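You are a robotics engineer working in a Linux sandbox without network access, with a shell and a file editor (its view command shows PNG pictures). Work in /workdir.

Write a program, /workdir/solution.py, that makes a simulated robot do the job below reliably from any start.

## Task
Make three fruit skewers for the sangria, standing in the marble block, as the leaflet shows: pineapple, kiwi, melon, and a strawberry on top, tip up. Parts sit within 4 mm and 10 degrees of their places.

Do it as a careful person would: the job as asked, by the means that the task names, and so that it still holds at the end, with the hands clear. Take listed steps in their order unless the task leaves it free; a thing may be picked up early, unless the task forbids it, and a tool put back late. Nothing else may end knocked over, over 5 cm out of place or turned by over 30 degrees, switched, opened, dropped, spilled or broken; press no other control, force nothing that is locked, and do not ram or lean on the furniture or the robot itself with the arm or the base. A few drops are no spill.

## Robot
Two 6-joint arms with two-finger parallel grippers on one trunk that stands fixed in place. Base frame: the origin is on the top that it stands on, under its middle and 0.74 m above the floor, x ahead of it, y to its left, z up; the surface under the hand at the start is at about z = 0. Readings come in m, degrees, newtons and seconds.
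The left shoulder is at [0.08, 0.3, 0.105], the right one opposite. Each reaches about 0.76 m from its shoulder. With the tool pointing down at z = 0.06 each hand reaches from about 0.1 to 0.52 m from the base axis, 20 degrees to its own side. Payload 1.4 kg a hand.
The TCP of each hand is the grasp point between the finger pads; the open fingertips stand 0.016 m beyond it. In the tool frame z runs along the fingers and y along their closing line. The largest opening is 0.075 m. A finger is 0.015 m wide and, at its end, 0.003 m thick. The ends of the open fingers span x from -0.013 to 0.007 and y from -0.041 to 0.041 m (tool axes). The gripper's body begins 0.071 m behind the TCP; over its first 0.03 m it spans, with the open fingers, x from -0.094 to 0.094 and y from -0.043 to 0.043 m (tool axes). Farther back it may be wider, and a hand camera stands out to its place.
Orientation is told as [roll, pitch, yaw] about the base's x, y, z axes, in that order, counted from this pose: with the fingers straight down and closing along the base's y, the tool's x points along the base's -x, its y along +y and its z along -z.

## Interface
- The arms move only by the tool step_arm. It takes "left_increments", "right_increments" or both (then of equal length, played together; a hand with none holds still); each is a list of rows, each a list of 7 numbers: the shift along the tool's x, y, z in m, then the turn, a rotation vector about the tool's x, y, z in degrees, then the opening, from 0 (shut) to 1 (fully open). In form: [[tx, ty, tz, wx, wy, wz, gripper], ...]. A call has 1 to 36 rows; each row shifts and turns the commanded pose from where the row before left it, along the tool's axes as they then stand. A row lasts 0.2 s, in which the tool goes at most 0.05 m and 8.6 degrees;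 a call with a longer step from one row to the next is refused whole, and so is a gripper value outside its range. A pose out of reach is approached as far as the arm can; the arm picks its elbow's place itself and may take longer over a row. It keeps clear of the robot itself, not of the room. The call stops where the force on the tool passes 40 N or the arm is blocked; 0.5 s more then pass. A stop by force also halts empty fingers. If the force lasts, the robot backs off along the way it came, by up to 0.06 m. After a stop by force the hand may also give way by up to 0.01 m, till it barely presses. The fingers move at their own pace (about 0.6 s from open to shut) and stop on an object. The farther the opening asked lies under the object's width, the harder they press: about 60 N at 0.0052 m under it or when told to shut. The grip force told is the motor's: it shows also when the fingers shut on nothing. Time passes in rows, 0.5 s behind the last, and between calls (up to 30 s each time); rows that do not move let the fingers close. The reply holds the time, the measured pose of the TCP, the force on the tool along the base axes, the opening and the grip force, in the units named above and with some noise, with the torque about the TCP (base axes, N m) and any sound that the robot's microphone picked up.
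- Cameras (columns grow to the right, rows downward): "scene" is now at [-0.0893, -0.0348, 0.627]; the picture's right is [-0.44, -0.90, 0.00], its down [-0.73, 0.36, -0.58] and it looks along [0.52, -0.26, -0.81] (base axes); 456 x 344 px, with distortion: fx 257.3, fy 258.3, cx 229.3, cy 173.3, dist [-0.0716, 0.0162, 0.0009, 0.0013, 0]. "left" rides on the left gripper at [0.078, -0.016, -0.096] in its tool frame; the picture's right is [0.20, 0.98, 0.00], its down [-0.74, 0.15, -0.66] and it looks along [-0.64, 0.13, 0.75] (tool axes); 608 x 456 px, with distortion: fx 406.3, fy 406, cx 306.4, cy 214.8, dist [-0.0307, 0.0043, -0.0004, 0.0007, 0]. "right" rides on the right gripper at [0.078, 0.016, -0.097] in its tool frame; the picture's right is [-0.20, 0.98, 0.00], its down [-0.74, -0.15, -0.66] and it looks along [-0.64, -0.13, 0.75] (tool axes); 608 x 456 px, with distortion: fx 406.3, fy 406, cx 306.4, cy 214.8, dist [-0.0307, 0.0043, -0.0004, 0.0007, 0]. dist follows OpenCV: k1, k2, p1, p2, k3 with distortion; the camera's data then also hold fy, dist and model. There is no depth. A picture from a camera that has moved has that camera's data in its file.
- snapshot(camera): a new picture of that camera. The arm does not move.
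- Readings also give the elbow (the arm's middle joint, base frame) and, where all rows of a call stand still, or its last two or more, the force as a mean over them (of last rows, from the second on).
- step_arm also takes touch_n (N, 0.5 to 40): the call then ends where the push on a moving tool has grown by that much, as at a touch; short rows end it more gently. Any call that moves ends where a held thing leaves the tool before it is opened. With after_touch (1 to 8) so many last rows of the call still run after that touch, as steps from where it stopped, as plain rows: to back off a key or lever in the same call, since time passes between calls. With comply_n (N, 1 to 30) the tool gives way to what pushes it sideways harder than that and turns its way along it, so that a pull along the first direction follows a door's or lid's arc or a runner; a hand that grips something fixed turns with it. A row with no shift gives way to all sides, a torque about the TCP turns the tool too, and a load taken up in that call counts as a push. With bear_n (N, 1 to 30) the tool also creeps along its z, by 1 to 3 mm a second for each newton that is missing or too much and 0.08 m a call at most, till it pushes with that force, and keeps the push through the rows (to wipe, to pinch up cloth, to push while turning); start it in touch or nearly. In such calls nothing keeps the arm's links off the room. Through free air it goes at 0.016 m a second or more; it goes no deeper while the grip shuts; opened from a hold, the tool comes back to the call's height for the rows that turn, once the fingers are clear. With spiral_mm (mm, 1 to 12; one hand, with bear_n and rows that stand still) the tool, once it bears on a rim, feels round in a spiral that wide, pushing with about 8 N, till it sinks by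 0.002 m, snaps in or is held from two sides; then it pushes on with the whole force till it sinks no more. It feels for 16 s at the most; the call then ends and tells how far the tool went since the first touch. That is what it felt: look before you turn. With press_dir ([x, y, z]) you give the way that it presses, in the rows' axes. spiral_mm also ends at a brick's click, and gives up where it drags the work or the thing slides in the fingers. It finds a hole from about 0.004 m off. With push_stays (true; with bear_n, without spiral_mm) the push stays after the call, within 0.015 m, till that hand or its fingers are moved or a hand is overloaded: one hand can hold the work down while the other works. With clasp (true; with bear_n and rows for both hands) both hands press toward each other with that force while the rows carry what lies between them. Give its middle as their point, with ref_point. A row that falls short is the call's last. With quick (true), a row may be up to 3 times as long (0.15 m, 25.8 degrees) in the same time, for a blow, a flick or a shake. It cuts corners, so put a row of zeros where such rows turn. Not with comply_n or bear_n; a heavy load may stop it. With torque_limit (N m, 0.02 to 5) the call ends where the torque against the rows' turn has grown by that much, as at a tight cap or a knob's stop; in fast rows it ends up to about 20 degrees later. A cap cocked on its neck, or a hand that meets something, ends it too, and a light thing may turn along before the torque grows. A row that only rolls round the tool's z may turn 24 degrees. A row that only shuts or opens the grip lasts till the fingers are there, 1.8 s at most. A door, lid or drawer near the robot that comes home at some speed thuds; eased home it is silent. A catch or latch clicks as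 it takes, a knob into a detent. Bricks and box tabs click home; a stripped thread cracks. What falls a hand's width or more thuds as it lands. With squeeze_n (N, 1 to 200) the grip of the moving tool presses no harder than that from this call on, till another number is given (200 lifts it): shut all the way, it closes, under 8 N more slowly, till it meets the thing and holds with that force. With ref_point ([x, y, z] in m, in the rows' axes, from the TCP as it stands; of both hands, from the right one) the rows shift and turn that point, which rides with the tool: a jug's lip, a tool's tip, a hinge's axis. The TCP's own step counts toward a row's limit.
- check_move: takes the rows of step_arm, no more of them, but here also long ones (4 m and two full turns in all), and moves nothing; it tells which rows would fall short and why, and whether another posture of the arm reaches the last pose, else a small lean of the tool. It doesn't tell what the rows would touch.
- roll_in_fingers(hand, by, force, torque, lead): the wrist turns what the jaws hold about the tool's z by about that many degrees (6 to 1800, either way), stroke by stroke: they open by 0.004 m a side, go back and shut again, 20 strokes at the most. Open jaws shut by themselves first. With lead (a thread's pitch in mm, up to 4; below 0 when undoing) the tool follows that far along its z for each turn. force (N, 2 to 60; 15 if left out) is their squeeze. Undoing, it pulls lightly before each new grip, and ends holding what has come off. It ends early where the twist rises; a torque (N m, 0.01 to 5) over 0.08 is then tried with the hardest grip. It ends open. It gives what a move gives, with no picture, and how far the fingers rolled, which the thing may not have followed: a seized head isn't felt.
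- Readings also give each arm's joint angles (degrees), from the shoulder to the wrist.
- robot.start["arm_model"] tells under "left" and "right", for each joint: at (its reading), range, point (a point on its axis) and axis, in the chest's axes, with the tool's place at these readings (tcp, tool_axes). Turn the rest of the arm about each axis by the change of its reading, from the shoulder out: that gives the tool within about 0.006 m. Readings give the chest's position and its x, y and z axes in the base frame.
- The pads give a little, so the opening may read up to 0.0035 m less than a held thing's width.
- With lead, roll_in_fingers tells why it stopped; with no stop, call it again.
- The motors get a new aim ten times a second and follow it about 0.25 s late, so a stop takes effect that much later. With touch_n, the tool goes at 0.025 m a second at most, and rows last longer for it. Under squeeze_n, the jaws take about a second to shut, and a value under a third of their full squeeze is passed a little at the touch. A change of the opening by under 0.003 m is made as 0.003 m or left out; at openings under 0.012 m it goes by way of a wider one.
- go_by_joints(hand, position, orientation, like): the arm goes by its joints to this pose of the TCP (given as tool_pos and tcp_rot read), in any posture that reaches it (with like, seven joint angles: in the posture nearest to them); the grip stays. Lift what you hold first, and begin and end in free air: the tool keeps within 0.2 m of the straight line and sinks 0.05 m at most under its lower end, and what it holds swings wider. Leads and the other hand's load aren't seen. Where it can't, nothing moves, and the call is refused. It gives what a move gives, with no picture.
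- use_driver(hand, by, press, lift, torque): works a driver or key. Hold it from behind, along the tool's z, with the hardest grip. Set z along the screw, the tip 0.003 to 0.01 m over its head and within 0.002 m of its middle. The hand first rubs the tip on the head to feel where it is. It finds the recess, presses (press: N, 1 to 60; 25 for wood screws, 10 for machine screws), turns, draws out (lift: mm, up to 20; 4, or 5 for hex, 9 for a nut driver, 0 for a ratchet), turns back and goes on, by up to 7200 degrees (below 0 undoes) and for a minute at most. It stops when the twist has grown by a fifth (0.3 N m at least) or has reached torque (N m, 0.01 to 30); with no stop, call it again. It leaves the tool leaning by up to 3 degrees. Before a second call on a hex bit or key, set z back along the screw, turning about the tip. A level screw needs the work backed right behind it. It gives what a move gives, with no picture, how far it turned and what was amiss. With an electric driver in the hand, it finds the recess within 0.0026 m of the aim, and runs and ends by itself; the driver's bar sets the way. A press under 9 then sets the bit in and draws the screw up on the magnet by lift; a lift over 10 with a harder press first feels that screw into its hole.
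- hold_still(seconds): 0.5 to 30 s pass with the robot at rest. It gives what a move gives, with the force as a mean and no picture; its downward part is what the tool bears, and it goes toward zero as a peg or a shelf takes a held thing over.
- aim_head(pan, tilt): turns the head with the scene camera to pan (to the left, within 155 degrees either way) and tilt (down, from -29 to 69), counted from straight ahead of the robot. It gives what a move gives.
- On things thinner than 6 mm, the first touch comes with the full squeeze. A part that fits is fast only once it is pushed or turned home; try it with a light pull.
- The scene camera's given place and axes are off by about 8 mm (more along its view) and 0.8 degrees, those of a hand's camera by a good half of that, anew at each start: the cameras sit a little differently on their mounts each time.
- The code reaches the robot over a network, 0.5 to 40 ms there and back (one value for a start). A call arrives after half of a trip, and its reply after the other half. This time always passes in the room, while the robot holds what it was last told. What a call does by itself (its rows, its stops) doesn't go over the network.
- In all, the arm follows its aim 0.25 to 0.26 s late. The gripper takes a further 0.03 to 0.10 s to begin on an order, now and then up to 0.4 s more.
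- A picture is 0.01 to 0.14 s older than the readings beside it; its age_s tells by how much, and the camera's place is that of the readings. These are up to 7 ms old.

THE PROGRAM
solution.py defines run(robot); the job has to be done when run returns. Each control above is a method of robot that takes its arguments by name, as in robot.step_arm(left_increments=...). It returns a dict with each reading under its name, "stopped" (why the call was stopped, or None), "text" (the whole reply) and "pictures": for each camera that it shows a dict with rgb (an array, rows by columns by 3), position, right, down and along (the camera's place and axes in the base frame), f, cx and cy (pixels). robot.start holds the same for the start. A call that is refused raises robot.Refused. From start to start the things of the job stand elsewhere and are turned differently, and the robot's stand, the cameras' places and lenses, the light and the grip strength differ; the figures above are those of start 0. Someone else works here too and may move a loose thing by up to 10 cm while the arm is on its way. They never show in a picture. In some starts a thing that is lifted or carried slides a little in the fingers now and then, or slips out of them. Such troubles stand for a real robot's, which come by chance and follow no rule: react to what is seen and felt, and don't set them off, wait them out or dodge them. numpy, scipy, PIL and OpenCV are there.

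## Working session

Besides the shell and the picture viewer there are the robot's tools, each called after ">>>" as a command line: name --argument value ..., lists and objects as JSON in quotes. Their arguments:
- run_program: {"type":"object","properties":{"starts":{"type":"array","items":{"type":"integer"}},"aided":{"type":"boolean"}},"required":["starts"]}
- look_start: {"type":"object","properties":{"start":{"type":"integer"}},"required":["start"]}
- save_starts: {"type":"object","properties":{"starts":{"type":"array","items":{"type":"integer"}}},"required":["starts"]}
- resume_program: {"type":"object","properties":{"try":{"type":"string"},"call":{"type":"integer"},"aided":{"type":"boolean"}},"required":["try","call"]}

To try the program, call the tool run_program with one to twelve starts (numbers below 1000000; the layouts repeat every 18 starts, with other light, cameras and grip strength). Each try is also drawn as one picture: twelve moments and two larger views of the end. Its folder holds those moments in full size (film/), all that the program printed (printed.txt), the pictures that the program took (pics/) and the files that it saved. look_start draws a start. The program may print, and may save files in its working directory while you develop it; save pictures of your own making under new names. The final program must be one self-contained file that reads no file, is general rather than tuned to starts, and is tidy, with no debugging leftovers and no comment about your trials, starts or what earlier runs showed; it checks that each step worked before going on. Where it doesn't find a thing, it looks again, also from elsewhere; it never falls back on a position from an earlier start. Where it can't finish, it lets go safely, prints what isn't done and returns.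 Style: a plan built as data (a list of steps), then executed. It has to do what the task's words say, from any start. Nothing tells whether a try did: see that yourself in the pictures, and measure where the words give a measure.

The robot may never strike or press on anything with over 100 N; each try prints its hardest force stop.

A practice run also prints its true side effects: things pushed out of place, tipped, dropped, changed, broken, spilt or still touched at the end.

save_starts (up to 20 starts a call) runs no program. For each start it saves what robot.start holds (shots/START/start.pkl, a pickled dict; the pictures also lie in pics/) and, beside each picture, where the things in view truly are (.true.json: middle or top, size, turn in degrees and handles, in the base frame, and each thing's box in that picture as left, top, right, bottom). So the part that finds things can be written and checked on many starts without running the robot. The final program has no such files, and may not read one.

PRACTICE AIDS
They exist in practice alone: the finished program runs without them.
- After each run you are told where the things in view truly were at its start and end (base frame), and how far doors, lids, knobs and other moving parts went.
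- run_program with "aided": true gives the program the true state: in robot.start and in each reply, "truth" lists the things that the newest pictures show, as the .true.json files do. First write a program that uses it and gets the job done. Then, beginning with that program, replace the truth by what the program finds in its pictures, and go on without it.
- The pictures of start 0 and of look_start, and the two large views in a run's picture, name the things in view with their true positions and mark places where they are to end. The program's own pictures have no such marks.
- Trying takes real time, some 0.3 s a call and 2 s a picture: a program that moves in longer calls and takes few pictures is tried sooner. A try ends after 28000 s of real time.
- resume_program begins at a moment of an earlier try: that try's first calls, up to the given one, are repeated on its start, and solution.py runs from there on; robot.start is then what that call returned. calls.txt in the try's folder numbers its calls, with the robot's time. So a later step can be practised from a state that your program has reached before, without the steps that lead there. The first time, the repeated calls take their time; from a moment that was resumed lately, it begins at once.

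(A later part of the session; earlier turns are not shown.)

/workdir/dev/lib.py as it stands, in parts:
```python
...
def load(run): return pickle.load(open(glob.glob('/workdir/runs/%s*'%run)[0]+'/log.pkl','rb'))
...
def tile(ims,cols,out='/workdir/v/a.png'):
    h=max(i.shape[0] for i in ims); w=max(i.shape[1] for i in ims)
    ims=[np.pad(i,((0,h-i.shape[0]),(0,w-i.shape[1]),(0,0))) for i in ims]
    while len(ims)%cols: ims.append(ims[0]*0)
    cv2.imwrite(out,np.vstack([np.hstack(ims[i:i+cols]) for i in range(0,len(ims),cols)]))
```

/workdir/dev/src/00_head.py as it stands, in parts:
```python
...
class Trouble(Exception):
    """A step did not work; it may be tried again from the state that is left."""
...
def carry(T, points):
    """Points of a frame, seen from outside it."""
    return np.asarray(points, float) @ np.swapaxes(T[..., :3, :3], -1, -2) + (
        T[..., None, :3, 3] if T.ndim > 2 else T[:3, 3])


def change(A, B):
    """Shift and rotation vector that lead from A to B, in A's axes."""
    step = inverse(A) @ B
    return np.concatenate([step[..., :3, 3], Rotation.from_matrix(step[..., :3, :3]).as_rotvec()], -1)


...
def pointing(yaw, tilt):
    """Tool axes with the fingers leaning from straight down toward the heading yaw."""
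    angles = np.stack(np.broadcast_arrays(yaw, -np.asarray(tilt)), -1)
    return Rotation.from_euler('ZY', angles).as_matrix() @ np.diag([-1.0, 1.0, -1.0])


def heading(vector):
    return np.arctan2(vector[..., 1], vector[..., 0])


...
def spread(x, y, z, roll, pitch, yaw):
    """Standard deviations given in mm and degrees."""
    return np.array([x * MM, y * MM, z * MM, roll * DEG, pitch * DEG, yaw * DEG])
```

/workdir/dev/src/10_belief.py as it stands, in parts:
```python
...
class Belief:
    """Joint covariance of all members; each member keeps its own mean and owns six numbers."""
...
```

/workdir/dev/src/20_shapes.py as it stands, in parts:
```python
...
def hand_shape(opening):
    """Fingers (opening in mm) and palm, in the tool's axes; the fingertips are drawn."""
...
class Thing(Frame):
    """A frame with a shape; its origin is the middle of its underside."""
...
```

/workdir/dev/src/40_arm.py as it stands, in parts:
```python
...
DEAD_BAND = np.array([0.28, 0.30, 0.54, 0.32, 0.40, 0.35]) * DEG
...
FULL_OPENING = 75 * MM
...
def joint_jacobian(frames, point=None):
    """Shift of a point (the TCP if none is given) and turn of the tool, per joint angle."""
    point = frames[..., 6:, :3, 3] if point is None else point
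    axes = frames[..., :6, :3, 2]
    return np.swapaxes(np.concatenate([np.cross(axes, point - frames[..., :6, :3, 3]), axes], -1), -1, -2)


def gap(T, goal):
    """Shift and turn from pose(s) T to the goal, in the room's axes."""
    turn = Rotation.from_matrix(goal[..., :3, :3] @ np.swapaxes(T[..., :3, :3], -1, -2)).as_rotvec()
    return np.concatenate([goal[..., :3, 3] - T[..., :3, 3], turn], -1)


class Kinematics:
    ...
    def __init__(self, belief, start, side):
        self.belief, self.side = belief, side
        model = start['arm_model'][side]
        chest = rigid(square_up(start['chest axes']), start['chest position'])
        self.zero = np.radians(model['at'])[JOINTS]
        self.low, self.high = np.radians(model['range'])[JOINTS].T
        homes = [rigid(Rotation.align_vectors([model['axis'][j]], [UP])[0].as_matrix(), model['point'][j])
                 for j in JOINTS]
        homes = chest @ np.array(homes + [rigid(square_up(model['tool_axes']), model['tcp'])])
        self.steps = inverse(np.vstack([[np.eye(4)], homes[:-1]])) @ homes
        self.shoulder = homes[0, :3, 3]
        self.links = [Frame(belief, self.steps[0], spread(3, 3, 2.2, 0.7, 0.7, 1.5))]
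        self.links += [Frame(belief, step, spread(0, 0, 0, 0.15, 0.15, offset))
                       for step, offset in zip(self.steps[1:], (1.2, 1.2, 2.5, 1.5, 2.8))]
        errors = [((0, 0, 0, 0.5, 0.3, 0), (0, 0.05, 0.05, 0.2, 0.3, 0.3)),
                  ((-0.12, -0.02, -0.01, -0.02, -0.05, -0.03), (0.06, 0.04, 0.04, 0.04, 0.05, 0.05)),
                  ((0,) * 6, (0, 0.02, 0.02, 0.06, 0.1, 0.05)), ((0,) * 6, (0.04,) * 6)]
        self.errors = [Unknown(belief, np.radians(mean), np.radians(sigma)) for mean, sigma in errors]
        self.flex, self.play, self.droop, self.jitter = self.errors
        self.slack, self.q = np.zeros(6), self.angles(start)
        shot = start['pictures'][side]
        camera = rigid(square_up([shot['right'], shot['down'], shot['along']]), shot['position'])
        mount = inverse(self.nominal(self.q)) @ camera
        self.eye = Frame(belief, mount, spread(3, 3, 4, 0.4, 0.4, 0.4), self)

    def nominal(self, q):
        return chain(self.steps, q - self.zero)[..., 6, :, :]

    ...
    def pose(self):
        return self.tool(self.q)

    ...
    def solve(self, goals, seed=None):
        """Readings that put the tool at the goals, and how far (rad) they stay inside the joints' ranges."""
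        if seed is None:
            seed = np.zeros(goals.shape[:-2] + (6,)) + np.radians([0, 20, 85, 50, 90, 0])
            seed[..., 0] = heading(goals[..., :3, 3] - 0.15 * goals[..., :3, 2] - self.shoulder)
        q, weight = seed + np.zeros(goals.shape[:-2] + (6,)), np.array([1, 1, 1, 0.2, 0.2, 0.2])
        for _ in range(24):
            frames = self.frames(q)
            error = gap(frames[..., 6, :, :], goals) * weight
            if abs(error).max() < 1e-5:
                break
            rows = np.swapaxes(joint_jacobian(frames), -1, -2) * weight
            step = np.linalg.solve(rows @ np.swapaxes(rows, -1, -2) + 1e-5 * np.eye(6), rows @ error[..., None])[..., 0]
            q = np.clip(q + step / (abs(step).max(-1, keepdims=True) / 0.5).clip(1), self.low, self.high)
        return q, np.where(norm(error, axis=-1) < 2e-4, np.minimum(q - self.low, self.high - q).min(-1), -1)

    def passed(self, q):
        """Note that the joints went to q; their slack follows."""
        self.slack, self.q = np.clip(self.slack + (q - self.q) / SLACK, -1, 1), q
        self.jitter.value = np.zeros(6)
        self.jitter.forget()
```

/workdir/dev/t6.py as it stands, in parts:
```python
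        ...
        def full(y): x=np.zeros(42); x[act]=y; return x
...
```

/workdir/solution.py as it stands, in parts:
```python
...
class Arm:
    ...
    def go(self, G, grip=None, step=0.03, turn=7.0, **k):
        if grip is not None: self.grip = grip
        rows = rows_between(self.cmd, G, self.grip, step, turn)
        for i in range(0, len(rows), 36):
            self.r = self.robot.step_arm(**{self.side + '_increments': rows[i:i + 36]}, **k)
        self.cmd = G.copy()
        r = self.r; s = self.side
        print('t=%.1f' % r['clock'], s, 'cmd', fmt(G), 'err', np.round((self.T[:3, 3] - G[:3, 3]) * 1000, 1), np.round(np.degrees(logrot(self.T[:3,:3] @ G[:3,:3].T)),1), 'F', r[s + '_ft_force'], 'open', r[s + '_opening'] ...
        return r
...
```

```bash
cd /workdir; cat >> dev/src/40_arm.py <<'E'


class Arm(Kinematics):
    """Moves one arm. A joint stops a dead band short of its command, so commands lead by that much."""

    def __init__(self, robot, belief, side):
        super().__init__(belief, robot.start, side)
        self.robot, self.command, self.grip = robot, self.q, 1.0
        self.hand = Thing(belief, None, np.eye(4), spread(0.3, 0.3, 0.3, 0.2, 0.2, 0.2), self)
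        self.load, self.calibrated, self.anchored = None, False, False
        self.note(robot.start)

    def note(self, reply):
        self.passed(self.angles(reply))
        self.opening = reply[self.side + '_opening']
        self.hand.shape = hand_shape(round(self.opening / MM, 1))

    def anchor(self):
        """Rows count from the commanded pose; make that known by sending the arm to where it is."""
        here, self.command = self.nominal(self.q), self.q
        angles = Rotation.from_matrix(here[:3, :3] @ pointing(0, 0)).as_euler('xyz', degrees=True)
        try:
            self.note(self.robot.go_by_joints(hand=self.side, position=here[:3, 3].tolist(), orientation=angles.tolist(),
                                              like=np.degrees(np.insert(self.q, 2, 0)).tolist()))
        except self.robot.Refused:
            pass
        self.anchored = True

    def step(self, rows, **options):
        rows = np.c_[rows[:, :3], rows[:, 3:] / DEG, np.full(len(rows), self.grip)]
        reply = self.robot.step_arm(**{self.side + '_increments': rows.tolist()}, **options)
        self.note(reply)
        if reply['stopped']:
            self.anchored = False
            raise Trouble(f'the {self.side} arm was stopped: {reply["stopped"]}')

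    def send(self, commands):
        if not self.anchored:
            self.anchor()
        for first in range(0, len(commands), 36):
            part = commands[first:first + 36]
            poses = self.nominal(np.vstack([self.command, part]))
            self.command = part[-1]
            self.step(change(poses[:-1], poses[1:]))
            if abs(self.command - self.q).max() > 2.5 * DEG:
                self.anchored = False
                raise Trouble(f'the {self.side} arm fell short')

    def sample(self, path, spacing, eased=False):
        """Points along straight joint-space legs, so spaced that no part of the hand moves farther between two."""
        fine = np.vstack([np.linspace(a, b, 2 + int(abs(b - a).max() / 0.1))[1:] for a, b in zip(path, path[1:])])
        fine = np.vstack([path[0], fine])
        poses = self.nominal(fine)
        steps = change(poses[:-1], poses[1:])
        sizes = np.max([norm(steps[:, :3], axis=1), 0.3 * norm(steps[:, 3:], axis=1),
                        0.2 * abs(np.diff(fine, axis=0)).max(1)], 0)
        ends = np.r_[0, np.cumsum(sizes + 1e-9)]
        share = np.linspace(0, 1, 2 + int(ends[-1] / spacing * (1.35 if eased else 1)))
        along = ends[-1] * (0.3 * share + 0.7 * share ** 2 * (3 - 2 * share) if eased else share)
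        return np.stack([np.interp(along, ends, joint) for joint in fine.T], 1), along

    def follow(self, legs, stride=0.033):
        """Move through legs (lists of readings), and all but rest at the end of each."""
        commands, command, last = [], self.q, self.q
        for leg in legs:
            for q in self.sample([self.q, *leg], stride, eased=True)[0][1:]:
                moves = abs(q - last) > 0.08 * DEG
                command = np.where(moves, q + DEAD_BAND * np.sign(q - last), command)
                last = np.where(moves, q, last)
                commands.append(command)
                self.passed(q)
            commands.append(command)
        self.send(np.array(commands))

    def straight(self, goal):
        """Readings along the straight line of the tool to the goal."""
        start = self.pose
        step = change(start, goal)
        count = 2 + int(max(norm(step[:3]) / 0.006, norm(step[3:]) / 0.03))
        share = np.linspace(0, 1, count)[1:, None]
        path, room = self.solve(start @ pose(share * step[:3], share * step[3:]), self.q)
        if room.min() < 0.5 * DEG:
            raise Trouble(f'the {self.side} arm cannot follow a straight line there')
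        return path

    def turn_joints(self, turns):
        """Turn the joints named by non-zero entries; the others are told to stay where they are."""
        way = np.sign(turns)
        backlash = self.play.value * (way - self.slack) * abs(way)
        self.send((self.q + turns - backlash + DEAD_BAND * way)[None])

    def settle(self, goal, point, tolerance, free=UP):
        """Bring a point of the tool to where it is at the goal, with few joints; errors along free count less."""
        weight = np.diag([1, 1, 1, 0.012, 0.012, 0.012])
        weight[:3, :3] -= 0.7 * np.outer(free, free)
        for _ in range(12):
            frames = self.frames(self.q)
            error = weight @ gap(frames[6] @ pose(point), goal @ pose(point))
            if norm(error[:3]) < tolerance:
                break
            rows = weight @ joint_jacobian(frames, carry(frames[6], point))
            scatter, choices = (norm(rows, axis=0) * 0.12 * DEG) ** 2, []
            for used in map(np.array, list(product((0, 1), repeat=6))[1:]):
                part = rows * used
                turns = np.linalg.solve(part.T @ part + 2e-5 * np.eye(6), part.T @ error) * used
                choices.append((((rows @ turns - error) ** 2).sum() + scatter @ used + 2e-5 * turns @ turns, turns))
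            turns = min(choices, key=lambda choice: choice[0])[1]
            self.turn_joints(turns / max(1, abs(turns).max() / (2 * DEG)))

    def open(self, width):
        self.grip = min(width / FULL_OPENING, 1.0)
        self.step(np.zeros((1, 6)))

    def shut(self, force):
        self.grip = 0.0
        self.step(np.zeros((1, 6)), squeeze_n=force)
E
cat > dev/tail0.py <<'E'
import pickle,time
LOG=[]; OUT=open('log.txt','w'); np.set_printoptions(linewidth=200,suppress=True,precision=2)
def say(*a): print(*a,file=OUT,flush=True)
class Rec:
    def __init__(self, robot):
        self.r = robot; self.start = robot.start; self.Refused = robot.Refused
        LOG.append(('start', {}, robot.start))
    def __getattr__(self, n):
        f = getattr(self.r, n)
        def g(**k):
            o = f(**k); LOG.append((n, k, o)); return o
        return g
def dump(): pickle.dump(LOG, open('log.pkl', 'wb'))
E
cat > dev/e6.py <<'E'
def run(robot):
    robot=Rec(robot)
    try:
        bel=Belief()
        for side,sg in(('right',-1),('left',1)):
            a=Arm(robot,bel,side); q0=a.q; a.anchor(); say(side,'anchor moved',np.degrees(a.q-q0),LOG[-1][2]['clock'],LOG[-1][2]['stopped'],LOG[-1][2]['text'][:300])
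            T=a.pose; out=(T[:3,3]-a.shoulder)*[1,1,0]; G=T.copy(); G[:3,3]-=out/norm(out)*max(0,norm(out)-.25); G[2,3]=.155
            p=a.straight(G); park=np.radians([125*sg,10,85,30,90,0]); mid=park.copy(); mid[0]=p[-1][0]; mid[1]=-15*DEG
            a.follow([p,[(mid+p[-1])/2,np.r_[park[0]*.8,mid[1:]],park]]); say('lag',np.degrees(a.command-a.q),a.pose[:3,3],LOG[-1][2]['clock'])
        robot.snapshot(camera='scene')
    finally: dump()
E
cat dev/src/*.py dev/tail0.py dev/e6.py > solution.py
```

```text
(no output)
```

>>> run_program --starts '[4,21]' --aided true

```text
start 4: the program crashed; ended at 23 s after 6 calls; force stops 0; side effects: none; picture: runs/010_start4/film.png
truly, at the start (base frame, m): marble skewer block middle [0.237, -0.28, 0.016], turned 163.0 degrees; skewer middle [0.448, -0.308, 0.086], turned -101.0 degrees; pineapple chunk middle [0.19, -0.039, 0.015], turned 111.0 degrees; kiwi round middle [0.261, -0.554, 0.013], turned 94.0 degrees; melon ball middle [0.349, -0.078, 0.017], turned 77.0 degrees; hulled strawberry middle [0.279, -0.627, 0.021], turned 60.0 degrees; skewer middle [0.438, -0.363, 0.086], turned -101.0 degrees; pineapple chunk middle [0.209, -0.113, 0.015], turned 43.0 degrees; melon ball middle [0.26, -0.022, 0.017], turned 9.0 degrees; hulled strawberry middle [0.349, -0.61, 0.021], turned -8.0 degrees; skewer middle [0.427, -0.417, 0.086], turned -101.0 degrees; pineapple chunk middle [0.191, -0.571, 0.015], turned -25.0 degrees; kiwi round middle [0.33, -0.004, 0.013], turned -42.0 degrees; melon ball middle [0.209, -0.644, 0.017], turned -59.0 degrees; hulled strawberry middle [0.279, -0.095, 0.021], turned -76.0 degrees; pale cork middle [0.427, 0.26, 0.016], turned -2.0 degrees
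truly, at the end (base frame, m): marble skewer block middle [0.237, -0.28, 0.016], turned 163.0 degrees; skewer middle [0.448, -0.31, 0.086], turned -101.0 degrees; pineapple chunk middle [0.19, -0.039, 0.015], turned 111.0 degrees; kiwi round middle [0.261, -0.554, 0.013], turned 94.0 degrees; melon ball middle [0.349, -0.078, 0.017], turned 77.0 degrees; hulled strawberry middle [0.279, -0.627, 0.021], turned 60.0 degrees; skewer middle [0.438, -0.363, 0.086], turned -101.0 degrees; pineapple chunk middle [0.209, -0.113, 0.015], turned 43.0 degrees; kiwi round middle [0.331, -0.536, 0.013], turned 26.0 degrees; melon ball middle [0.26, -0.022, 0.017], turned 9.0 degrees; hulled strawberry middle [0.349, -0.61, 0.021], turned -8.0 degrees; skewer middle [0.427, -0.417, 0.086], turned -101.0 degrees; pineapple chunk middle [0.191, -0.571, 0.015], turned -25.0 degrees; kiwi round middle [0.33, -0.004, 0.013], turned -42.0 degrees; hulled strawberry middle [0.279, -0.095, 0.021], turned -76.0 degrees
Traceback (most recent call last):
  File "solution.py", line 788, in run
    a.follow([p,[(mid+p[-1])/2,np.r_[park[0]*.8,mid[1:]],park]]); say('lag',np.degrees(a.command-a.q),a.pose[:3,3],LOG[-1][2]['clock'])
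    ~~~~~~~~^^^^^^^^^^^^^^^^^^^^^^^^^^^^^^^^^^^^^^^^^^^^^^^^^^^^
  File "solution.py", line 723, in follow
    self.send(np.array(commands))
    ~~~~~~~~~^^^^^^^^^^^^^^^^^^^^
  File "solution.py", line 697, in send
    raise Trouble(f'the {self.side} arm fell short')
<run_path>.Trouble: the left arm fell short

start 21: the program crashed; ended at 24 s after 6 calls; force stops 0; side effects: none; picture: runs/010_start21/film.png
truly, at the start (base frame, m): marble skewer block middle [0.188, -0.065, 0.016], turned 141.0 degrees; skewer middle [0.388, -0.024, 0.086], turned -87.0 degrees; pineapple chunk middle [0.226, 0.298, 0.015], turned 70.0 degrees; kiwi round middle [0.324, -0.26, 0.013], turned 90.0 degrees; melon ball middle [0.319, 0.164, 0.017], turned 36.0 degrees; hulled strawberry middle [0.338, -0.334, 0.021], turned 56.0 degrees; skewer middle [0.392, -0.079, 0.086], turned -87.0 degrees; pineapple chunk middle [0.191, 0.23, 0.015], turned 2.0 degrees; kiwi round middle [0.395, -0.247, 0.013], turned 22.0 degrees; melon ball middle [0.29, 0.265, 0.017], turned -32.0 degrees; hulled strawberry middle [0.409, -0.322, 0.021], turned -12.0 degrees; skewer middle [0.395, -0.133, 0.086], turned -87.0 degrees; pineapple chunk middle [0.253, -0.272, 0.015], turned -29.0 degrees; kiwi round middle [0.354, 0.232, 0.013], turned -83.0 degrees; melon ball middle [0.267, -0.347, 0.017], turned -63.0 degrees; hulled strawberry middle [0.255, 0.197, 0.021], turned -117.0 degrees
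truly, at the end (base frame, m): marble skewer block middle [0.188, -0.065, 0.016], turned 141.0 degrees; kiwi round middle [0.324, -0.26, 0.013], turned 90.0 degrees; hulled strawberry middle [0.338, -0.334, 0.021], turned 56.0 degrees; kiwi round middle [0.395, -0.247, 0.013], turned 22.0 degrees; hulled strawberry middle [0.409, -0.322, 0.021], turned -12.0 degrees; skewer middle [0.395, -0.133, 0.086], turned -87.0 degrees; kiwi round middle [0.354, 0.232, 0.013], turned -83.0 degrees
Traceback (most recent call last):
  File "solution.py", line 788, in run
    a.follow([p,[(mid+p[-1])/2,np.r_[park[0]*.8,mid[1:]],park]]); say('lag',np.degrees(a.command-a.q),a.pose[:3,3],LOG[-1][2]['clock'])
    ~~~~~~~~^^^^^^^^^^^^^^^^^^^^^^^^^^^^^^^^^^^^^^^^^^^^^^^^^^^^
  File "solution.py", line 723, in follow
    self.send(np.array(commands))
    ~~~~~~~~~^^^^^^^^^^^^^^^^^^^^
  File "solution.py", line 697, in send
    raise Trouble(f'the {self.side} arm fell short')
<run_path>.Trouble: the left arm fell short
```

```bash
cd /workdir; cat runs/010_start4/log.txt; python3 - <<'E'
import pickle
L=pickle.load(open('runs/010_start4/log.pkl','rb'))
for n,k,o in L[1:]: print(n,{a:len(b) if hasattr(b,'__len__') else b for a,b in k.items()},o['clock'],o['left_joint angles'],o['right_joint angles'],o['stopped'],[x for x in o if not x.startswith(('left','right'))])
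print(L[-1][2]['text'])
print(L[0][2]['arm_model']['left'])
E
```

```text
right anchor moved [ 0.06 -0.01  0.03 -0.04  0.    0.02] 0.8 None clock: 0.8
left_tool_pos: [0.3949, 0.295, 0.1141]
left_tcp_rot: [-0.5, 1.4, 0.1]
left_ft_force: [0.3, 0.5, -0.7]
left_ft_torque: [0.01, 0.02, 0.03]
left_opening: 0.0751
left_grasp_force: 0.0
left_joint angles: [0.5, 25.3, 0.0, 76.3, 79.8, 89.5, 0.6]
left_elbow: [0.1928, 0.2989, 0.3441]
right_tool_po
lag [-0.23  1.    0.   -0.12  0.24 -0.12] [-0.22 -0.7   0.24] 12.8
left anchor moved [ 0.01  0.   -0.   -0.   -0.    0.01] 13.5 None clock: 13.5
left_tool_pos: [0.3949, 0.2951, 0.1141]
left_tcp_rot: [-0.5, 1.4, 0.1]
left_ft_force: [-0.4, 0.0, 0.1]
left_ft_torque: [0.0, 0.01, 0.01]
left_opening: 0.0751
left_grasp_force: 0.0
left_joint angles: [0.5, 25.3, 0.0, 76.3, 79.8, 89.5, 0.6]
left_elbow: [0.1928, 0.2989, 0.3441]
right_tool_p
go_by_joints {'hand': 5, 'position': 3, 'orientation': 3, 'like': 7} 0.8 [0.5, 25.3, 0.0, 76.3, 79.8, 89.5, 0.6] [0.5, 26.2, 0.0, 73.7, 81.8, 89.5, 0.7] None ['stopped', 'text', 'clock', 'chest position', 'chest axes', 'head pan, tilt', 'truth', 'pictures']
step_arm {'right_increments': 36} 8.5 [0.5, 25.3, 0.0, 76.3, 79.8, 89.5, 0.6] [-86.9, -13.2, 0.0, 84.8, 34.5, 89.5, -0.6] None ['stopped', 'text', 'clock', 'chest position', 'chest axes', 'head pan, tilt', 'truth', 'pictures']
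step_arm {'right_increments': 19} 12.8 [0.5, 25.3, 0.0, 76.3, 79.8, 89.5, 0.6] [-125.1, 9.3, 0.0, 84.5, 29.8, 90.1, -0.2] None ['stopped', 'text', 'clock', 'chest position', 'chest axes', 'head pan, tilt', 'truth', 'pictures']
go_by_joints {'hand': 4, 'position': 3, 'orientation': 3, 'like': 7} 13.5 [0.5, 25.3, 0.0, 76.3, 79.8, 89.5, 0.6] [-125.1, 9.3, 0.0, 84.5, 29.8, 90.1, -0.2] None ['stopped', 'text', 'clock', 'chest position', 'chest axes', 'head pan, tilt', 'truth', 'pictures']
step_arm {'left_increments': 36} 21.2 [86.6, -13.6, 0.0, 85.5, 34.2, 90.5, 0.3] [-125.1, 9.3, 0.0, 84.6, 29.8, 90.1, -0.2] None ['stopped', 'text', 'clock', 'chest position', 'chest axes', 'head pan, tilt', 'truth', 'pictures']
step_arm {'left_increments': 19} 23.1 [106.8, -9.2, 0.0, 84.8, 30.5, 91.5, -0.8] [-125.1, 9.3, 0.0, 84.6, 29.8, 90.1, -0.2] None ['stopped', 'text', 'clock', 'chest position', 'chest axes', 'head pan, tilt', 'truth', 'pictures']
clock: 23.1
left_tool_pos: [-0.0563, -0.102, 0.3759]
left_tcp_rot: [4.1, -73.8, -109.5]
left_ft_force: [4.9, 4.0, -3.0]
left_ft_torque: [0.16, -0.06, -0.29]
left_opening: 0.0751
left_grasp_force: 0.1
left_joint angles: [106.8, -9.2, 0.0, 84.8, 30.5, 91.5, -0.8]
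left_elbow: [0.066, 0.3208, 0.366]
left hand out of reach, approached as far as the arm can: row 7 (row 7: the arm would meet the robot's body; short by 0.023 m and 3.0 degrees)
right_tool_pos: [-0.2203, -0.698, 0.2384]
right_tcp_rot: [-0.4, -56.2, -124.8]
right_ft_force: [0.5, -0.4, 2.3]
right_ft_torque: [0.04, -0.06, 0.01]
right_opening: 0.0751
right_grasp_force: 0.0
right_joint angles: [-125.1, 9.3, 0.0, 84.6, 29.8, 90.1, -0.2]
right_elbow: [0.0239, -0.351, 0.366]
left joints allow a turn about the tool's z of: [20.0, 0.0]
chest position: [-0.0, 0.0001, 0.105]
chest axes: [[1.0, 0.0, 0.0], [0.0, 1.0, 0.0], [0.0, 0.0, 1.0]]
head pan, tilt: [-26.1, 51.5]
{'at': [0.49, 25.29, 0.0, 76.32, 79.81, 89.53, 0.61], 'range': [[-148.0, 173.0], [-88.0, 118.0], [0.0, 0.0], [2.0, 175.0], [-88.0, 88.0], [2.0, 178.0], [-118.0, 118.0]], 'point': [[0.06, 0.3, -0.0409], [0.08, 0.2998, 0.0], [0.08, 0.2998, 0.0], [0.1928, 0.2988, 0.2387], [0.4448, 0.2967, 0.2482], [0.4825, 0.2964, 0.1733], [0.4421, 0.2965, 0.1389]], 'axis': [[0.0, 0.0, -1.0], [0.0085, 1.0, 0.0], [0.0, 0.0, 0.0], [0.0085, 1.0, 0.0], [0.0085, 1.0, 0.0], [0.9997, -0.0085, -0.0247], [0.0248, 0.0079, 0.9997]], 'slides': [False, False, False, False, False, False, False], 'tcp': [0.3949, 0.2953, 0.0091], 'tool_axes': [[-0.9997, -0.0022, 0.0248], [-0.0024, 1.0, -0.0079], [-0.0248, -0.0079, -0.9997]]}
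```

```bash
cd /workdir; python3 - <<'E'
s=open('dev/src/40_arm.py').read()
s=s.replace("self.shoulder = homes[0, :3, 3]","self.shoulder, self.sense = homes[0, :3, 3], np.sign(homes[0, 2, 2])")
s=s.replace("seed[..., 0] = heading(","seed[..., 0] = self.sense * heading(")
s=s.replace("""        if reply['stopped']:
            self.anchored = False
            raise Trouble(f'the {self.side} arm was stopped: {reply["stopped"]}')""","""        if reply['stopped'] or 'out of reach' in reply['text']:
            self.anchored = False
            raise Trouble(f'the {self.side} arm was stopped: {reply["stopped"] or "out of reach"}')""")
s=s.replace("""            if abs(self.command - self.q).max() > 2.5 * DEG:
                self.anchored = False
                raise Trouble(f'the {self.side} arm fell short')
""","")
open('dev/src/40_arm.py','w').write(s)
s=open('dev/e6.py').read().replace("[125*sg,10,85,30,90,0]","[-125,5,90,50,90,0]").replace(",LOG[-1][2]['text'][:300]","").replace("-15*DEG","-10*DEG")
open('dev/e6.py','w').write(s)
E
cat dev/src/*.py dev/tail0.py dev/e6.py > solution.py
```

```text
(no output)
```

>>> run_program --starts '[18,20,21,26,29,30,31,32,35]' --aided true

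```text
start 18: the program ran to its end; ended at 20 s after 7 calls; force stops 0; side effects: none; picture: runs/011_start18/film.png
truly, at the start (base frame, m): marble skewer block middle [0.341, -0.313, 0.016], turned 100.0 degrees; skewer middle [0.448, -0.267, 0.086], turned -90.0 degrees; pineapple chunk middle [0.192, -0.02, 0.015], turned 92.0 degrees; kiwi round middle [0.349, -0.55, 0.013], turned 97.0 degrees; melon ball middle [0.329, -0.108, 0.017], turned 58.0 degrees; hulled strawberry middle [0.371, -0.623, 0.021], turned 63.0 degrees; skewer middle [0.448, -0.322, 0.086], turned -90.0 degrees; pineapple chunk middle [0.186, -0.096, 0.015], turned 24.0 degrees; kiwi round middle [0.418, -0.529, 0.013], turned 29.0 degrees; melon ball middle [0.264, -0.027, 0.017], turned -10.0 degrees; hulled strawberry middle [0.44, -0.602, 0.021], turned -5.0 degrees; skewer middle [0.451, -0.389, 0.086], turned -90.0 degrees; pineapple chunk middle [0.28, -0.571, 0.015], turned -22.0 degrees; kiwi round middle [0.336, -0.033, 0.013], turned -61.0 degrees; melon ball middle [0.302, -0.643, 0.017], turned -56.0 degrees; hulled strawberry middle [0.257, -0.102, 0.021], turned -95.0 degrees
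truly, at the end (base frame, m): marble skewer block middle [0.341, -0.313, 0.016], turned 100.0 degrees; skewer middle [0.448, -0.267, 0.086], turned -90.0 degrees; pineapple chunk middle [0.192, -0.02, 0.015], turned 92.0 degrees; kiwi round middle [0.349, -0.55, 0.013], turned 97.0 degrees; melon ball middle [0.329, -0.108, 0.017], turned 58.0 degrees; hulled strawberry middle [0.371, -0.623, 0.021], turned 63.0 degrees; skewer middle [0.448, -0.322, 0.086], turned -90.0 degrees; pineapple chunk middle [0.186, -0.096, 0.015], turned 24.0 degrees; kiwi round middle [0.418, -0.529, 0.013], turned 29.0 degrees; melon ball middle [0.264, -0.027, 0.017], turned -10.0 degrees; hulled strawberry middle [0.44, -0.602, 0.021], turned -5.0 degrees; skewer middle [0.451, -0.389, 0.086], turned -90.0 degrees; pineapple chunk middle [0.28, -0.571, 0.015], turned -22.0 degrees; kiwi round middle [0.336, -0.033, 0.013], turned -61.0 degrees; melon ball middle [0.302, -0.643, 0.017], turned -56.0 degrees; hulled strawberry middle [0.257, -0.102, 0.021], turned -95.0 degrees

start 20: the program ran to its end; ended at 20 s after 7 calls; force stops 0; side effects: none; picture: runs/011_start20/film.png
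truly, at the start (base frame, m): marble skewer block middle [0.24, -0.337, 0.016], turned 13.0 degrees; skewer middle [0.454, -0.174, 0.086], turned -105.0 degrees; pineapple chunk middle [0.169, -0.118, 0.015], turned 95.0 degrees; kiwi round middle [0.338, -0.509, 0.013], turned 53.0 degrees; melon ball middle [0.309, -0.199, 0.017], turned 61.0 degrees; hulled strawberry middle [0.303, -0.577, 0.021], turned 19.0 degrees; skewer middle [0.439, -0.227, 0.086], turned -105.0 degrees; pineapple chunk middle [0.165, -0.193, 0.015], turned 27.0 degrees; kiwi round middle [0.402, -0.542, 0.013], turned -15.0 degrees; melon ball middle [0.24, -0.121, 0.017], turned -7.0 degrees; hulled strawberry middle [0.368, -0.61, 0.021], turned -49.0 degrees; skewer middle [0.425, -0.28, 0.086], turned -105.0 degrees; pineapple chunk middle [0.274, -0.477, 0.015], turned -66.0 degrees; kiwi round middle [0.312, -0.124, 0.013], turned -58.0 degrees; melon ball middle [0.239, -0.544, 0.017], turned -100.0 degrees; hulled strawberry middle [0.237, -0.196, 0.021], turned -92.0 degrees
truly, at the end (base frame, m): marble skewer block middle [0.24, -0.337, 0.016], turned 13.0 degrees; skewer middle [0.454, -0.174, 0.086], turned -105.0 degrees; pineapple chunk middle [0.169, -0.118, 0.015], turned 95.0 degrees; kiwi round middle [0.338, -0.509, 0.013], turned 53.0 degrees; melon ball middle [0.309, -0.199, 0.017], turned 61.0 degrees; hulled strawberry middle [0.303, -0.577, 0.021], turned 19.0 degrees; skewer middle [0.439, -0.227, 0.086], turned -105.0 degrees; pineapple chunk middle [0.165, -0.193, 0.015], turned 27.0 degrees; kiwi round middle [0.402, -0.542, 0.013], turned -15.0 degrees; melon ball middle [0.24, -0.121, 0.017], turned -7.0 degrees; hulled strawberry middle [0.368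, -0.61, 0.021], turned -49.0 degrees; skewer middle [0.425, -0.28, 0.086], turned -105.0 degrees; pineapple chunk middle [0.274, -0.477, 0.015], turned -66.0 degrees; kiwi round middle [0.312, -0.124, 0.013], turned -58.0 degrees; melon ball middle [0.239, -0.544, 0.017], turned -100.0 degrees; hulled strawberry middle [0.237, -0.196, 0.021], turned -92.0 degrees

start 21: the program ran to its end; ended at 22 s after 7 calls; force stops 0; side effects: none; picture: runs/011_start21/film.png
truly, at the start (base frame, m): marble skewer block middle [0.188, -0.065, 0.016], turned 141.0 degrees; skewer middle [0.388, -0.024, 0.086], turned -87.0 degrees; pineapple chunk middle [0.226, 0.298, 0.015], turned 70.0 degrees; kiwi round middle [0.324, -0.26, 0.013], turned 90.0 degrees; melon ball middle [0.319, 0.164, 0.017], turned 36.0 degrees; hulled strawberry middle [0.338, -0.334, 0.021], turned 56.0 degrees; skewer middle [0.392, -0.079, 0.086], turned -87.0 degrees; pineapple chunk middle [0.191, 0.23, 0.015], turned 2.0 degrees; kiwi round middle [0.395, -0.247, 0.013], turned 22.0 degrees; melon ball middle [0.29, 0.265, 0.017], turned -32.0 degrees; hulled strawberry middle [0.409, -0.322, 0.021], turned -12.0 degrees; skewer middle [0.395, -0.133, 0.086], turned -87.0 degrees; pineapple chunk middle [0.253, -0.272, 0.015], turned -29.0 degrees; kiwi round middle [0.354, 0.232, 0.013], turned -83.0 degrees; melon ball middle [0.267, -0.347, 0.017], turned -63.0 degrees; hulled strawberry middle [0.255, 0.197, 0.021], turned -117.0 degrees
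truly, at the end (base frame, m): marble skewer block middle [0.188, -0.065, 0.016], turned 141.0 degrees; skewer middle [0.388, -0.024, 0.086], turned -87.0 degrees; pineapple chunk middle [0.226, 0.298, 0.015], turned 70.0 degrees; kiwi round middle [0.324, -0.26, 0.013], turned 90.0 degrees; melon ball middle [0.319, 0.164, 0.017], turned 36.0 degrees; hulled strawberry middle [0.338, -0.334, 0.021], turned 56.0 degrees; skewer middle [0.392, -0.079, 0.086], turned -87.0 degrees; pineapple chunk middle [0.191, 0.23, 0.015], turned 2.0 degrees; kiwi round middle [0.395, -0.247, 0.013], turned 22.0 degrees; melon ball middle [0.29, 0.265, 0.017], turned -32.0 degrees; hulled strawberry middle [0.409, -0.322, 0.021], turned -12.0 degrees; skewer middle [0.395, -0.133, 0.086], turned -87.0 degrees; pineapple chunk middle [0.253, -0.272, 0.015], turned -29.0 degrees; kiwi round middle [0.354, 0.232, 0.013], turned -83.0 degrees; melon ball middle [0.267, -0.347, 0.017], turned -63.0 degrees; hulled strawberry middle [0.255, 0.197, 0.021], turned -117.0 degrees

start 26: the program ran to its end; ended at 21 s after 7 calls; force stops 0; side effects: none; picture: runs/011_start26/film.png
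truly, at the start (base frame, m): marble skewer block middle [0.266, -0.315, 0.016], turned -47.0 degrees; skewer middle [0.444, -0.277, 0.086], turned -78.0 degrees; pineapple chunk middle [0.314, -0.057, 0.015], turned 103.0 degrees; kiwi round middle [0.269, -0.511, 0.013], turned 87.0 degrees; melon ball middle [0.465, -0.116, 0.017], turned 69.0 degrees; hulled strawberry middle [0.278, -0.586, 0.021], turned 53.0 degrees; skewer middle [0.454, -0.332, 0.086], turned -77.0 degrees; pineapple chunk middle [0.322, -0.132, 0.015], turned 35.0 degrees; kiwi round middle [0.341, -0.503, 0.013], turned 19.0 degrees; melon ball middle [0.385, -0.049, 0.017], turned 1.0 degrees; hulled strawberry middle [0.349, -0.578, 0.021], turned -15.0 degrees; skewer middle [0.466, -0.385, 0.086], turned -78.0 degrees; pineapple chunk middle [0.198, -0.519, 0.015], turned -32.0 degrees; kiwi round middle [0.457, -0.041, 0.013], turned -50.0 degrees; melon ball middle [0.206, -0.595, 0.017], turned -66.0 degrees; hulled strawberry middle [0.394, -0.124, 0.021], turned -84.0 degrees
truly, at the end (base frame, m): marble skewer block middle [0.266, -0.315, 0.016], turned -47.0 degrees; skewer middle [0.444, -0.277, 0.086], turned -78.0 degrees; pineapple chunk middle [0.314, -0.057, 0.015], turned 103.0 degrees; kiwi round middle [0.269, -0.511, 0.013], turned 87.0 degrees; melon ball middle [0.465, -0.116, 0.017], turned 69.0 degrees; hulled strawberry middle [0.278, -0.586, 0.021], turned 53.0 degrees; skewer middle [0.454, -0.332, 0.086], turned -77.0 degrees; pineapple chunk middle [0.322, -0.132, 0.015], turned 35.0 degrees; kiwi round middle [0.341, -0.503, 0.013], turned 19.0 degrees; melon ball middle [0.385, -0.049, 0.017], turned 1.0 degrees; hulled strawberry middle [0.349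, -0.578, 0.021], turned -15.0 degrees; skewer middle [0.466, -0.385, 0.086], turned -78.0 degrees; pineapple chunk middle [0.198, -0.519, 0.015], turned -32.0 degrees; kiwi round middle [0.457, -0.041, 0.013], turned -50.0 degrees; hulled strawberry middle [0.394, -0.124, 0.021], turned -84.0 degrees

start 29: the program ran to its end; ended at 21 s after 7 calls; force stops 0; side effects: none; picture: runs/011_start29/film.png
truly, at the start (base frame, m): marble skewer block middle [0.277, -0.34, 0.016], turned 8.0 degrees; skewer middle [0.444, -0.299, 0.086], turned -80.0 degrees; pineapple chunk middle [0.181, -0.111, 0.015], turned 120.0 degrees; kiwi round middle [0.365, -0.528, 0.013], turned 82.0 degrees; melon ball middle [0.343, -0.126, 0.017], turned 86.0 degrees; hulled strawberry middle [0.367, -0.604, 0.021], turned 48.0 degrees; skewer middle [0.453, -0.353, 0.086], turned -80.0 degrees; pineapple chunk middle [0.21, -0.181, 0.015], turned 52.0 degrees; kiwi round middle [0.437, -0.526, 0.013], turned 14.0 degrees; melon ball middle [0.248, -0.083, 0.017], turned 18.0 degrees; hulled strawberry middle [0.439, -0.602, 0.021], turned -20.0 degrees; skewer middle [0.463, -0.407, 0.086], turned -80.0 degrees; pineapple chunk middle [0.293, -0.53, 0.015], turned -37.0 degrees; kiwi round middle [0.314, -0.055, 0.013], turned -33.0 degrees; melon ball middle [0.295, -0.606, 0.017], turned -71.0 degrees; hulled strawberry middle [0.277, -0.153, 0.021], turned -67.0 degrees
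truly, at the end (base frame, m): marble skewer block middle [0.277, -0.34, 0.016], turned 8.0 degrees; skewer middle [0.444, -0.299, 0.086], turned -80.0 degrees; pineapple chunk middle [0.181, -0.111, 0.015], turned 120.0 degrees; kiwi round middle [0.365, -0.528, 0.013], turned 82.0 degrees; melon ball middle [0.343, -0.126, 0.017], turned 86.0 degrees; hulled strawberry middle [0.367, -0.604, 0.021], turned 48.0 degrees; skewer middle [0.453, -0.353, 0.086], turned -80.0 degrees; pineapple chunk middle [0.21, -0.181, 0.015], turned 52.0 degrees; kiwi round middle [0.437, -0.526, 0.013], turned 14.0 degrees; melon ball middle [0.248, -0.083, 0.017], turned 18.0 degrees; hulled strawberry middle [0.439, -0.602, 0.021], turned -20.0 degrees; skewer middle [0.463, -0.407, 0.086], turned -80.0 degrees; pineapple chunk middle [0.293, -0.53, 0.015], turned -37.0 degrees; kiwi round middle [0.314, -0.055, 0.013], turned -33.0 degrees; melon ball middle [0.295, -0.606, 0.017], turned -71.0 degrees; hulled strawberry middle [0.277, -0.153, 0.021], turned -67.0 degrees

start 30: the program ran to its end; ended at 22 s after 7 calls; force stops 0; side effects: none; picture: runs/011_start30/film.png
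truly, at the start (base frame, m): marble skewer block middle [0.204, -0.046, 0.016], turned -33.0 degrees; skewer middle [0.367, -0.057, 0.086], turned -83.0 degrees; pineapple chunk middle [0.202, 0.202, 0.015], turned 125.0 degrees; kiwi round middle [0.337, -0.27, 0.013], turned 80.0 degrees; melon ball middle [0.365, 0.203, 0.017], turned 91.0 degrees; hulled strawberry middle [0.338, -0.346, 0.021], turned 46.0 degrees; skewer middle [0.374, -0.112, 0.086], turned -83.0 degrees; pineapple chunk middle [0.238, 0.135, 0.015], turned 57.0 degrees; kiwi round middle [0.409, -0.269, 0.013], turned 12.0 degrees; melon ball middle [0.266, 0.236, 0.017], turned 23.0 degrees; hulled strawberry middle [0.41, -0.345, 0.021], turned -22.0 degrees; skewer middle [0.38, -0.167, 0.086], turned -83.0 degrees; pineapple chunk middle [0.265, -0.27, 0.015], turned -39.0 degrees; kiwi round middle [0.329, 0.27, 0.013], turned -28.0 degrees; melon ball middle [0.266, -0.346, 0.017], turned -73.0 degrees; hulled strawberry middle [0.302, 0.169, 0.021], turned -62.0 degrees
truly, at the end (base frame, m): marble skewer block middle [0.204, -0.046, 0.016], turned -33.0 degrees; skewer middle [0.367, -0.057, 0.086], turned -83.0 degrees; pineapple chunk middle [0.202, 0.202, 0.015], turned 125.0 degrees; kiwi round middle [0.337, -0.27, 0.013], turned 80.0 degrees; melon ball middle [0.365, 0.203, 0.017], turned 91.0 degrees; hulled strawberry middle [0.338, -0.346, 0.021], turned 46.0 degrees; skewer middle [0.374, -0.112, 0.086], turned -83.0 degrees; pineapple chunk middle [0.238, 0.135, 0.015], turned 57.0 degrees; kiwi round middle [0.409, -0.269, 0.013], turned 12.0 degrees; melon ball middle [0.266, 0.236, 0.017], turned 23.0 degrees; hulled strawberry middle [0.41, -0.345, 0.021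], turned -22.0 degrees; skewer middle [0.38, -0.167, 0.086], turned -83.0 degrees; pineapple chunk middle [0.265, -0.27, 0.015], turned -39.0 degrees; kiwi round middle [0.329, 0.27, 0.013], turned -28.0 degrees; melon ball middle [0.266, -0.346, 0.017], turned -73.0 degrees; hulled strawberry middle [0.302, 0.169, 0.021], turned -62.0 degrees

start 31: the program ran to its end; ended at 19 s after 6 calls; force stops 0; side effects: none; picture: runs/011_start31/film.png
truly, at the start (base frame, m): marble skewer block middle [0.265, -0.296, 0.016], turned -51.0 degrees; skewer middle [0.423, -0.256, 0.086], turned -77.0 degrees; pineapple chunk middle [0.227, -0.008, 0.015], turned 85.0 degrees; kiwi round middle [0.323, -0.538, 0.013], turned 99.0 degrees; melon ball middle [0.352, -0.112, 0.017], turned 51.0 degrees; hulled strawberry middle [0.348, -0.61, 0.021], turned 65.0 degrees; skewer middle [0.435, -0.309, 0.086], turned -77.0 degrees; pineapple chunk middle [0.212, -0.082, 0.015], turned 17.0 degrees; kiwi round middle [0.391, -0.515, 0.013], turned 31.0 degrees; melon ball middle [0.298, -0.023, 0.017], turned -17.0 degrees; hulled strawberry middle [0.416, -0.586, 0.021], turned -3.0 degrees; skewer middle [0.447, -0.363, 0.086], turned -77.0 degrees; pineapple chunk middle [0.255, -0.562, 0.015], turned -20.0 degrees; kiwi round middle [0.368, -0.038, 0.013], turned -68.0 degrees; melon ball middle [0.28, -0.634, 0.017], turned -54.0 degrees; hulled strawberry middle [0.282, -0.097, 0.021], turned -102.0 degrees
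truly, at the end (base frame, m): marble skewer block middle [0.265, -0.296, 0.016], turned -51.0 degrees; skewer middle [0.423, -0.256, 0.086], turned -77.0 degrees; pineapple chunk middle [0.227, -0.008, 0.015], turned 85.0 degrees; kiwi round middle [0.323, -0.538, 0.013], turned 99.0 degrees; melon ball middle [0.352, -0.112, 0.017], turned 51.0 degrees; hulled strawberry middle [0.348, -0.61, 0.021], turned 65.0 degrees; skewer middle [0.435, -0.309, 0.086], turned -77.0 degrees; pineapple chunk middle [0.212, -0.082, 0.015], turned 17.0 degrees; kiwi round middle [0.391, -0.515, 0.013], turned 31.0 degrees; melon ball middle [0.298, -0.023, 0.017], turned -17.0 degrees; hulled strawberry middle [0.416, -0.586, 0.021], turned -3.0 degrees; skewer middle [0.447, -0.363, 0.086], turned -77.0 degrees; pineapple chunk middle [0.255, -0.562, 0.015], turned -20.0 degrees; kiwi round middle [0.368, -0.038, 0.013], turned -68.0 degrees; melon ball middle [0.28, -0.634, 0.017], turned -54.0 degrees; hulled strawberry middle [0.282, -0.097, 0.021], turned -102.0 degrees

start 32: the program ran to its end; ended at 22 s after 7 calls; force stops 0; side effects: none; picture: runs/011_start32/film.png
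truly, at the start (base frame, m): marble skewer block middle [0.299, 0.183, 0.016], turned 178.0 degrees; skewer middle [0.487, 0.174, 0.086], turned -96.0 degrees; kiwi round middle [0.37, -0.12, 0.013], turned 89.0 degrees; melon ball middle [0.366, 0.37, 0.017], turned 86.0 degrees; hulled strawberry middle [0.381, -0.196, 0.021], turned 55.0 degrees; skewer middle [0.482, 0.12, 0.086], turned -96.0 degrees; pineapple chunk middle [0.233, 0.314, 0.015], turned 52.0 degrees; kiwi round middle [0.441, -0.11, 0.013], turned 21.0 degrees; hulled strawberry middle [0.452, -0.185, 0.021], turned -13.0 degrees; skewer middle [0.476, 0.065, 0.086], turned -96.0 degrees; pineapple chunk middle [0.298, -0.131, 0.015], turned -30.0 degrees; kiwi round middle [0.336, 0.44, 0.013], turned -33.0 degrees; melon ball middle [0.31, -0.206, 0.017], turned -64.0 degrees; hulled strawberry middle [0.299, 0.342, 0.021], turned -67.0 degrees; fruit plate middle [0.284, 0.377, 0.006], turned -67.0 degrees; fruit plate middle [0.375, -0.158, 0.006], turned -81.0 degrees
truly, at the end (base frame, m): marble skewer block middle [0.299, 0.183, 0.016], turned 178.0 degrees; skewer middle [0.487, 0.174, 0.086], turned -96.0 degrees; pineapple chunk middle [0.203, 0.385, 0.015], turned 120.0 degrees; kiwi round middle [0.37, -0.12, 0.013], turned 89.0 degrees; melon ball middle [0.366, 0.37, 0.017], turned 86.0 degrees; hulled strawberry middle [0.381, -0.196, 0.021], turned 55.0 degrees; skewer middle [0.482, 0.12, 0.086], turned -96.0 degrees; pineapple chunk middle [0.233, 0.314, 0.015], turned 52.0 degrees; kiwi round middle [0.441, -0.11, 0.013], turned 21.0 degrees; melon ball middle [0.27, 0.412, 0.017], turned 18.0 degrees; hulled strawberry middle [0.452, -0.185, 0.021], turned -13.0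 degrees; skewer middle [0.476, 0.065, 0.086], turned -96.0 degrees; pineapple chunk middle [0.298, -0.131, 0.015], turned -30.0 degrees; kiwi round middle [0.336, 0.44, 0.013], turned -33.0 degrees; melon ball middle [0.31, -0.206, 0.017], turned -64.0 degrees; hulled strawberry middle [0.299, 0.342, 0.021], turned -67.0 degrees

start 35: the program ran to its end; ended at 20 s after 7 calls; force stops 0; side effects: none; picture: runs/011_start35/film.png
truly, at the start (base frame, m): marble skewer block middle [0.234, -0.405, 0.016], turned 179.0 degrees; skewer middle [0.443, -0.303, 0.086], turned -83.0 degrees; pineapple chunk middle [0.331, -0.066, 0.015], turned 93.0 degrees; kiwi round middle [0.36, -0.527, 0.013], turned 81.0 degrees; melon ball middle [0.469, -0.152, 0.017], turned 59.0 degrees; hulled strawberry middle [0.361, -0.603, 0.021], turned 47.0 degrees; skewer middle [0.447, -0.345, 0.086], turned -83.0 degrees; pineapple chunk middle [0.326, -0.142, 0.015], turned 25.0 degrees; kiwi round middle [0.432, -0.526, 0.013], turned 13.0 degrees; melon ball middle [0.403, -0.071, 0.017], turned -9.0 degrees; hulled strawberry middle [0.433, -0.602, 0.021], turned -21.0 degrees; skewer middle [0.454, -0.4, 0.086], turned -83.0 degrees; pineapple chunk middle [0.288, -0.528, 0.015], turned -38.0 degrees; kiwi round middle [0.475, -0.077, 0.013], turned -60.0 degrees; melon ball middle [0.289, -0.604, 0.017], turned -72.0 degrees; hulled strawberry middle [0.398, -0.147, 0.021], turned -94.0 degrees
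truly, at the end (base frame, m): marble skewer block middle [0.234, -0.405, 0.016], turned 179.0 degrees; skewer middle [0.443, -0.303, 0.086], turned -83.0 degrees; pineapple chunk middle [0.331, -0.066, 0.015], turned 93.0 degrees; kiwi round middle [0.36, -0.527, 0.013], turned 81.0 degrees; melon ball middle [0.469, -0.152, 0.017], turned 59.0 degrees; hulled strawberry middle [0.361, -0.603, 0.021], turned 47.0 degrees; skewer middle [0.447, -0.345, 0.086], turned -83.0 degrees; pineapple chunk middle [0.326, -0.142, 0.015], turned 25.0 degrees; kiwi round middle [0.432, -0.526, 0.013], turned 13.0 degrees; melon ball middle [0.403, -0.071, 0.017], turned -9.0 degrees; hulled strawberry middle [0.433, -0.602, 0.021], turned -21.0 degrees; skewer middle [0.454, -0.4, 0.086], turned -83.0 degrees; pineapple chunk middle [0.288, -0.528, 0.015], turned -38.0 degrees; kiwi round middle [0.475, -0.077, 0.013], turned -60.0 degrees; melon ball middle [0.289, -0.604, 0.017], turned -72.0 degrees; hulled strawberry middle [0.398, -0.147, 0.021], turned -94.0 degrees
```

```bash
cd /workdir; cat > dev/u6.py <<'E'
exec(open('/workdir/dev/lib.py').read())
E_=namedtuple('E','pose'); ims=[]
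for r in sorted(glob.glob('/workdir/runs/011*')):
    L=pickle.load(open(r+'/log.pkl','rb')); d=L[-1][2]['pictures']['scene']
    ims.append(cv2.resize(d['rgb'][...,::-1],None,fx=1.4,fy=1.4,interpolation=cv2.INTER_CUBIC))
tile(ims,3)
E
python3 dev/u6.py
```

```text
(no output)
```

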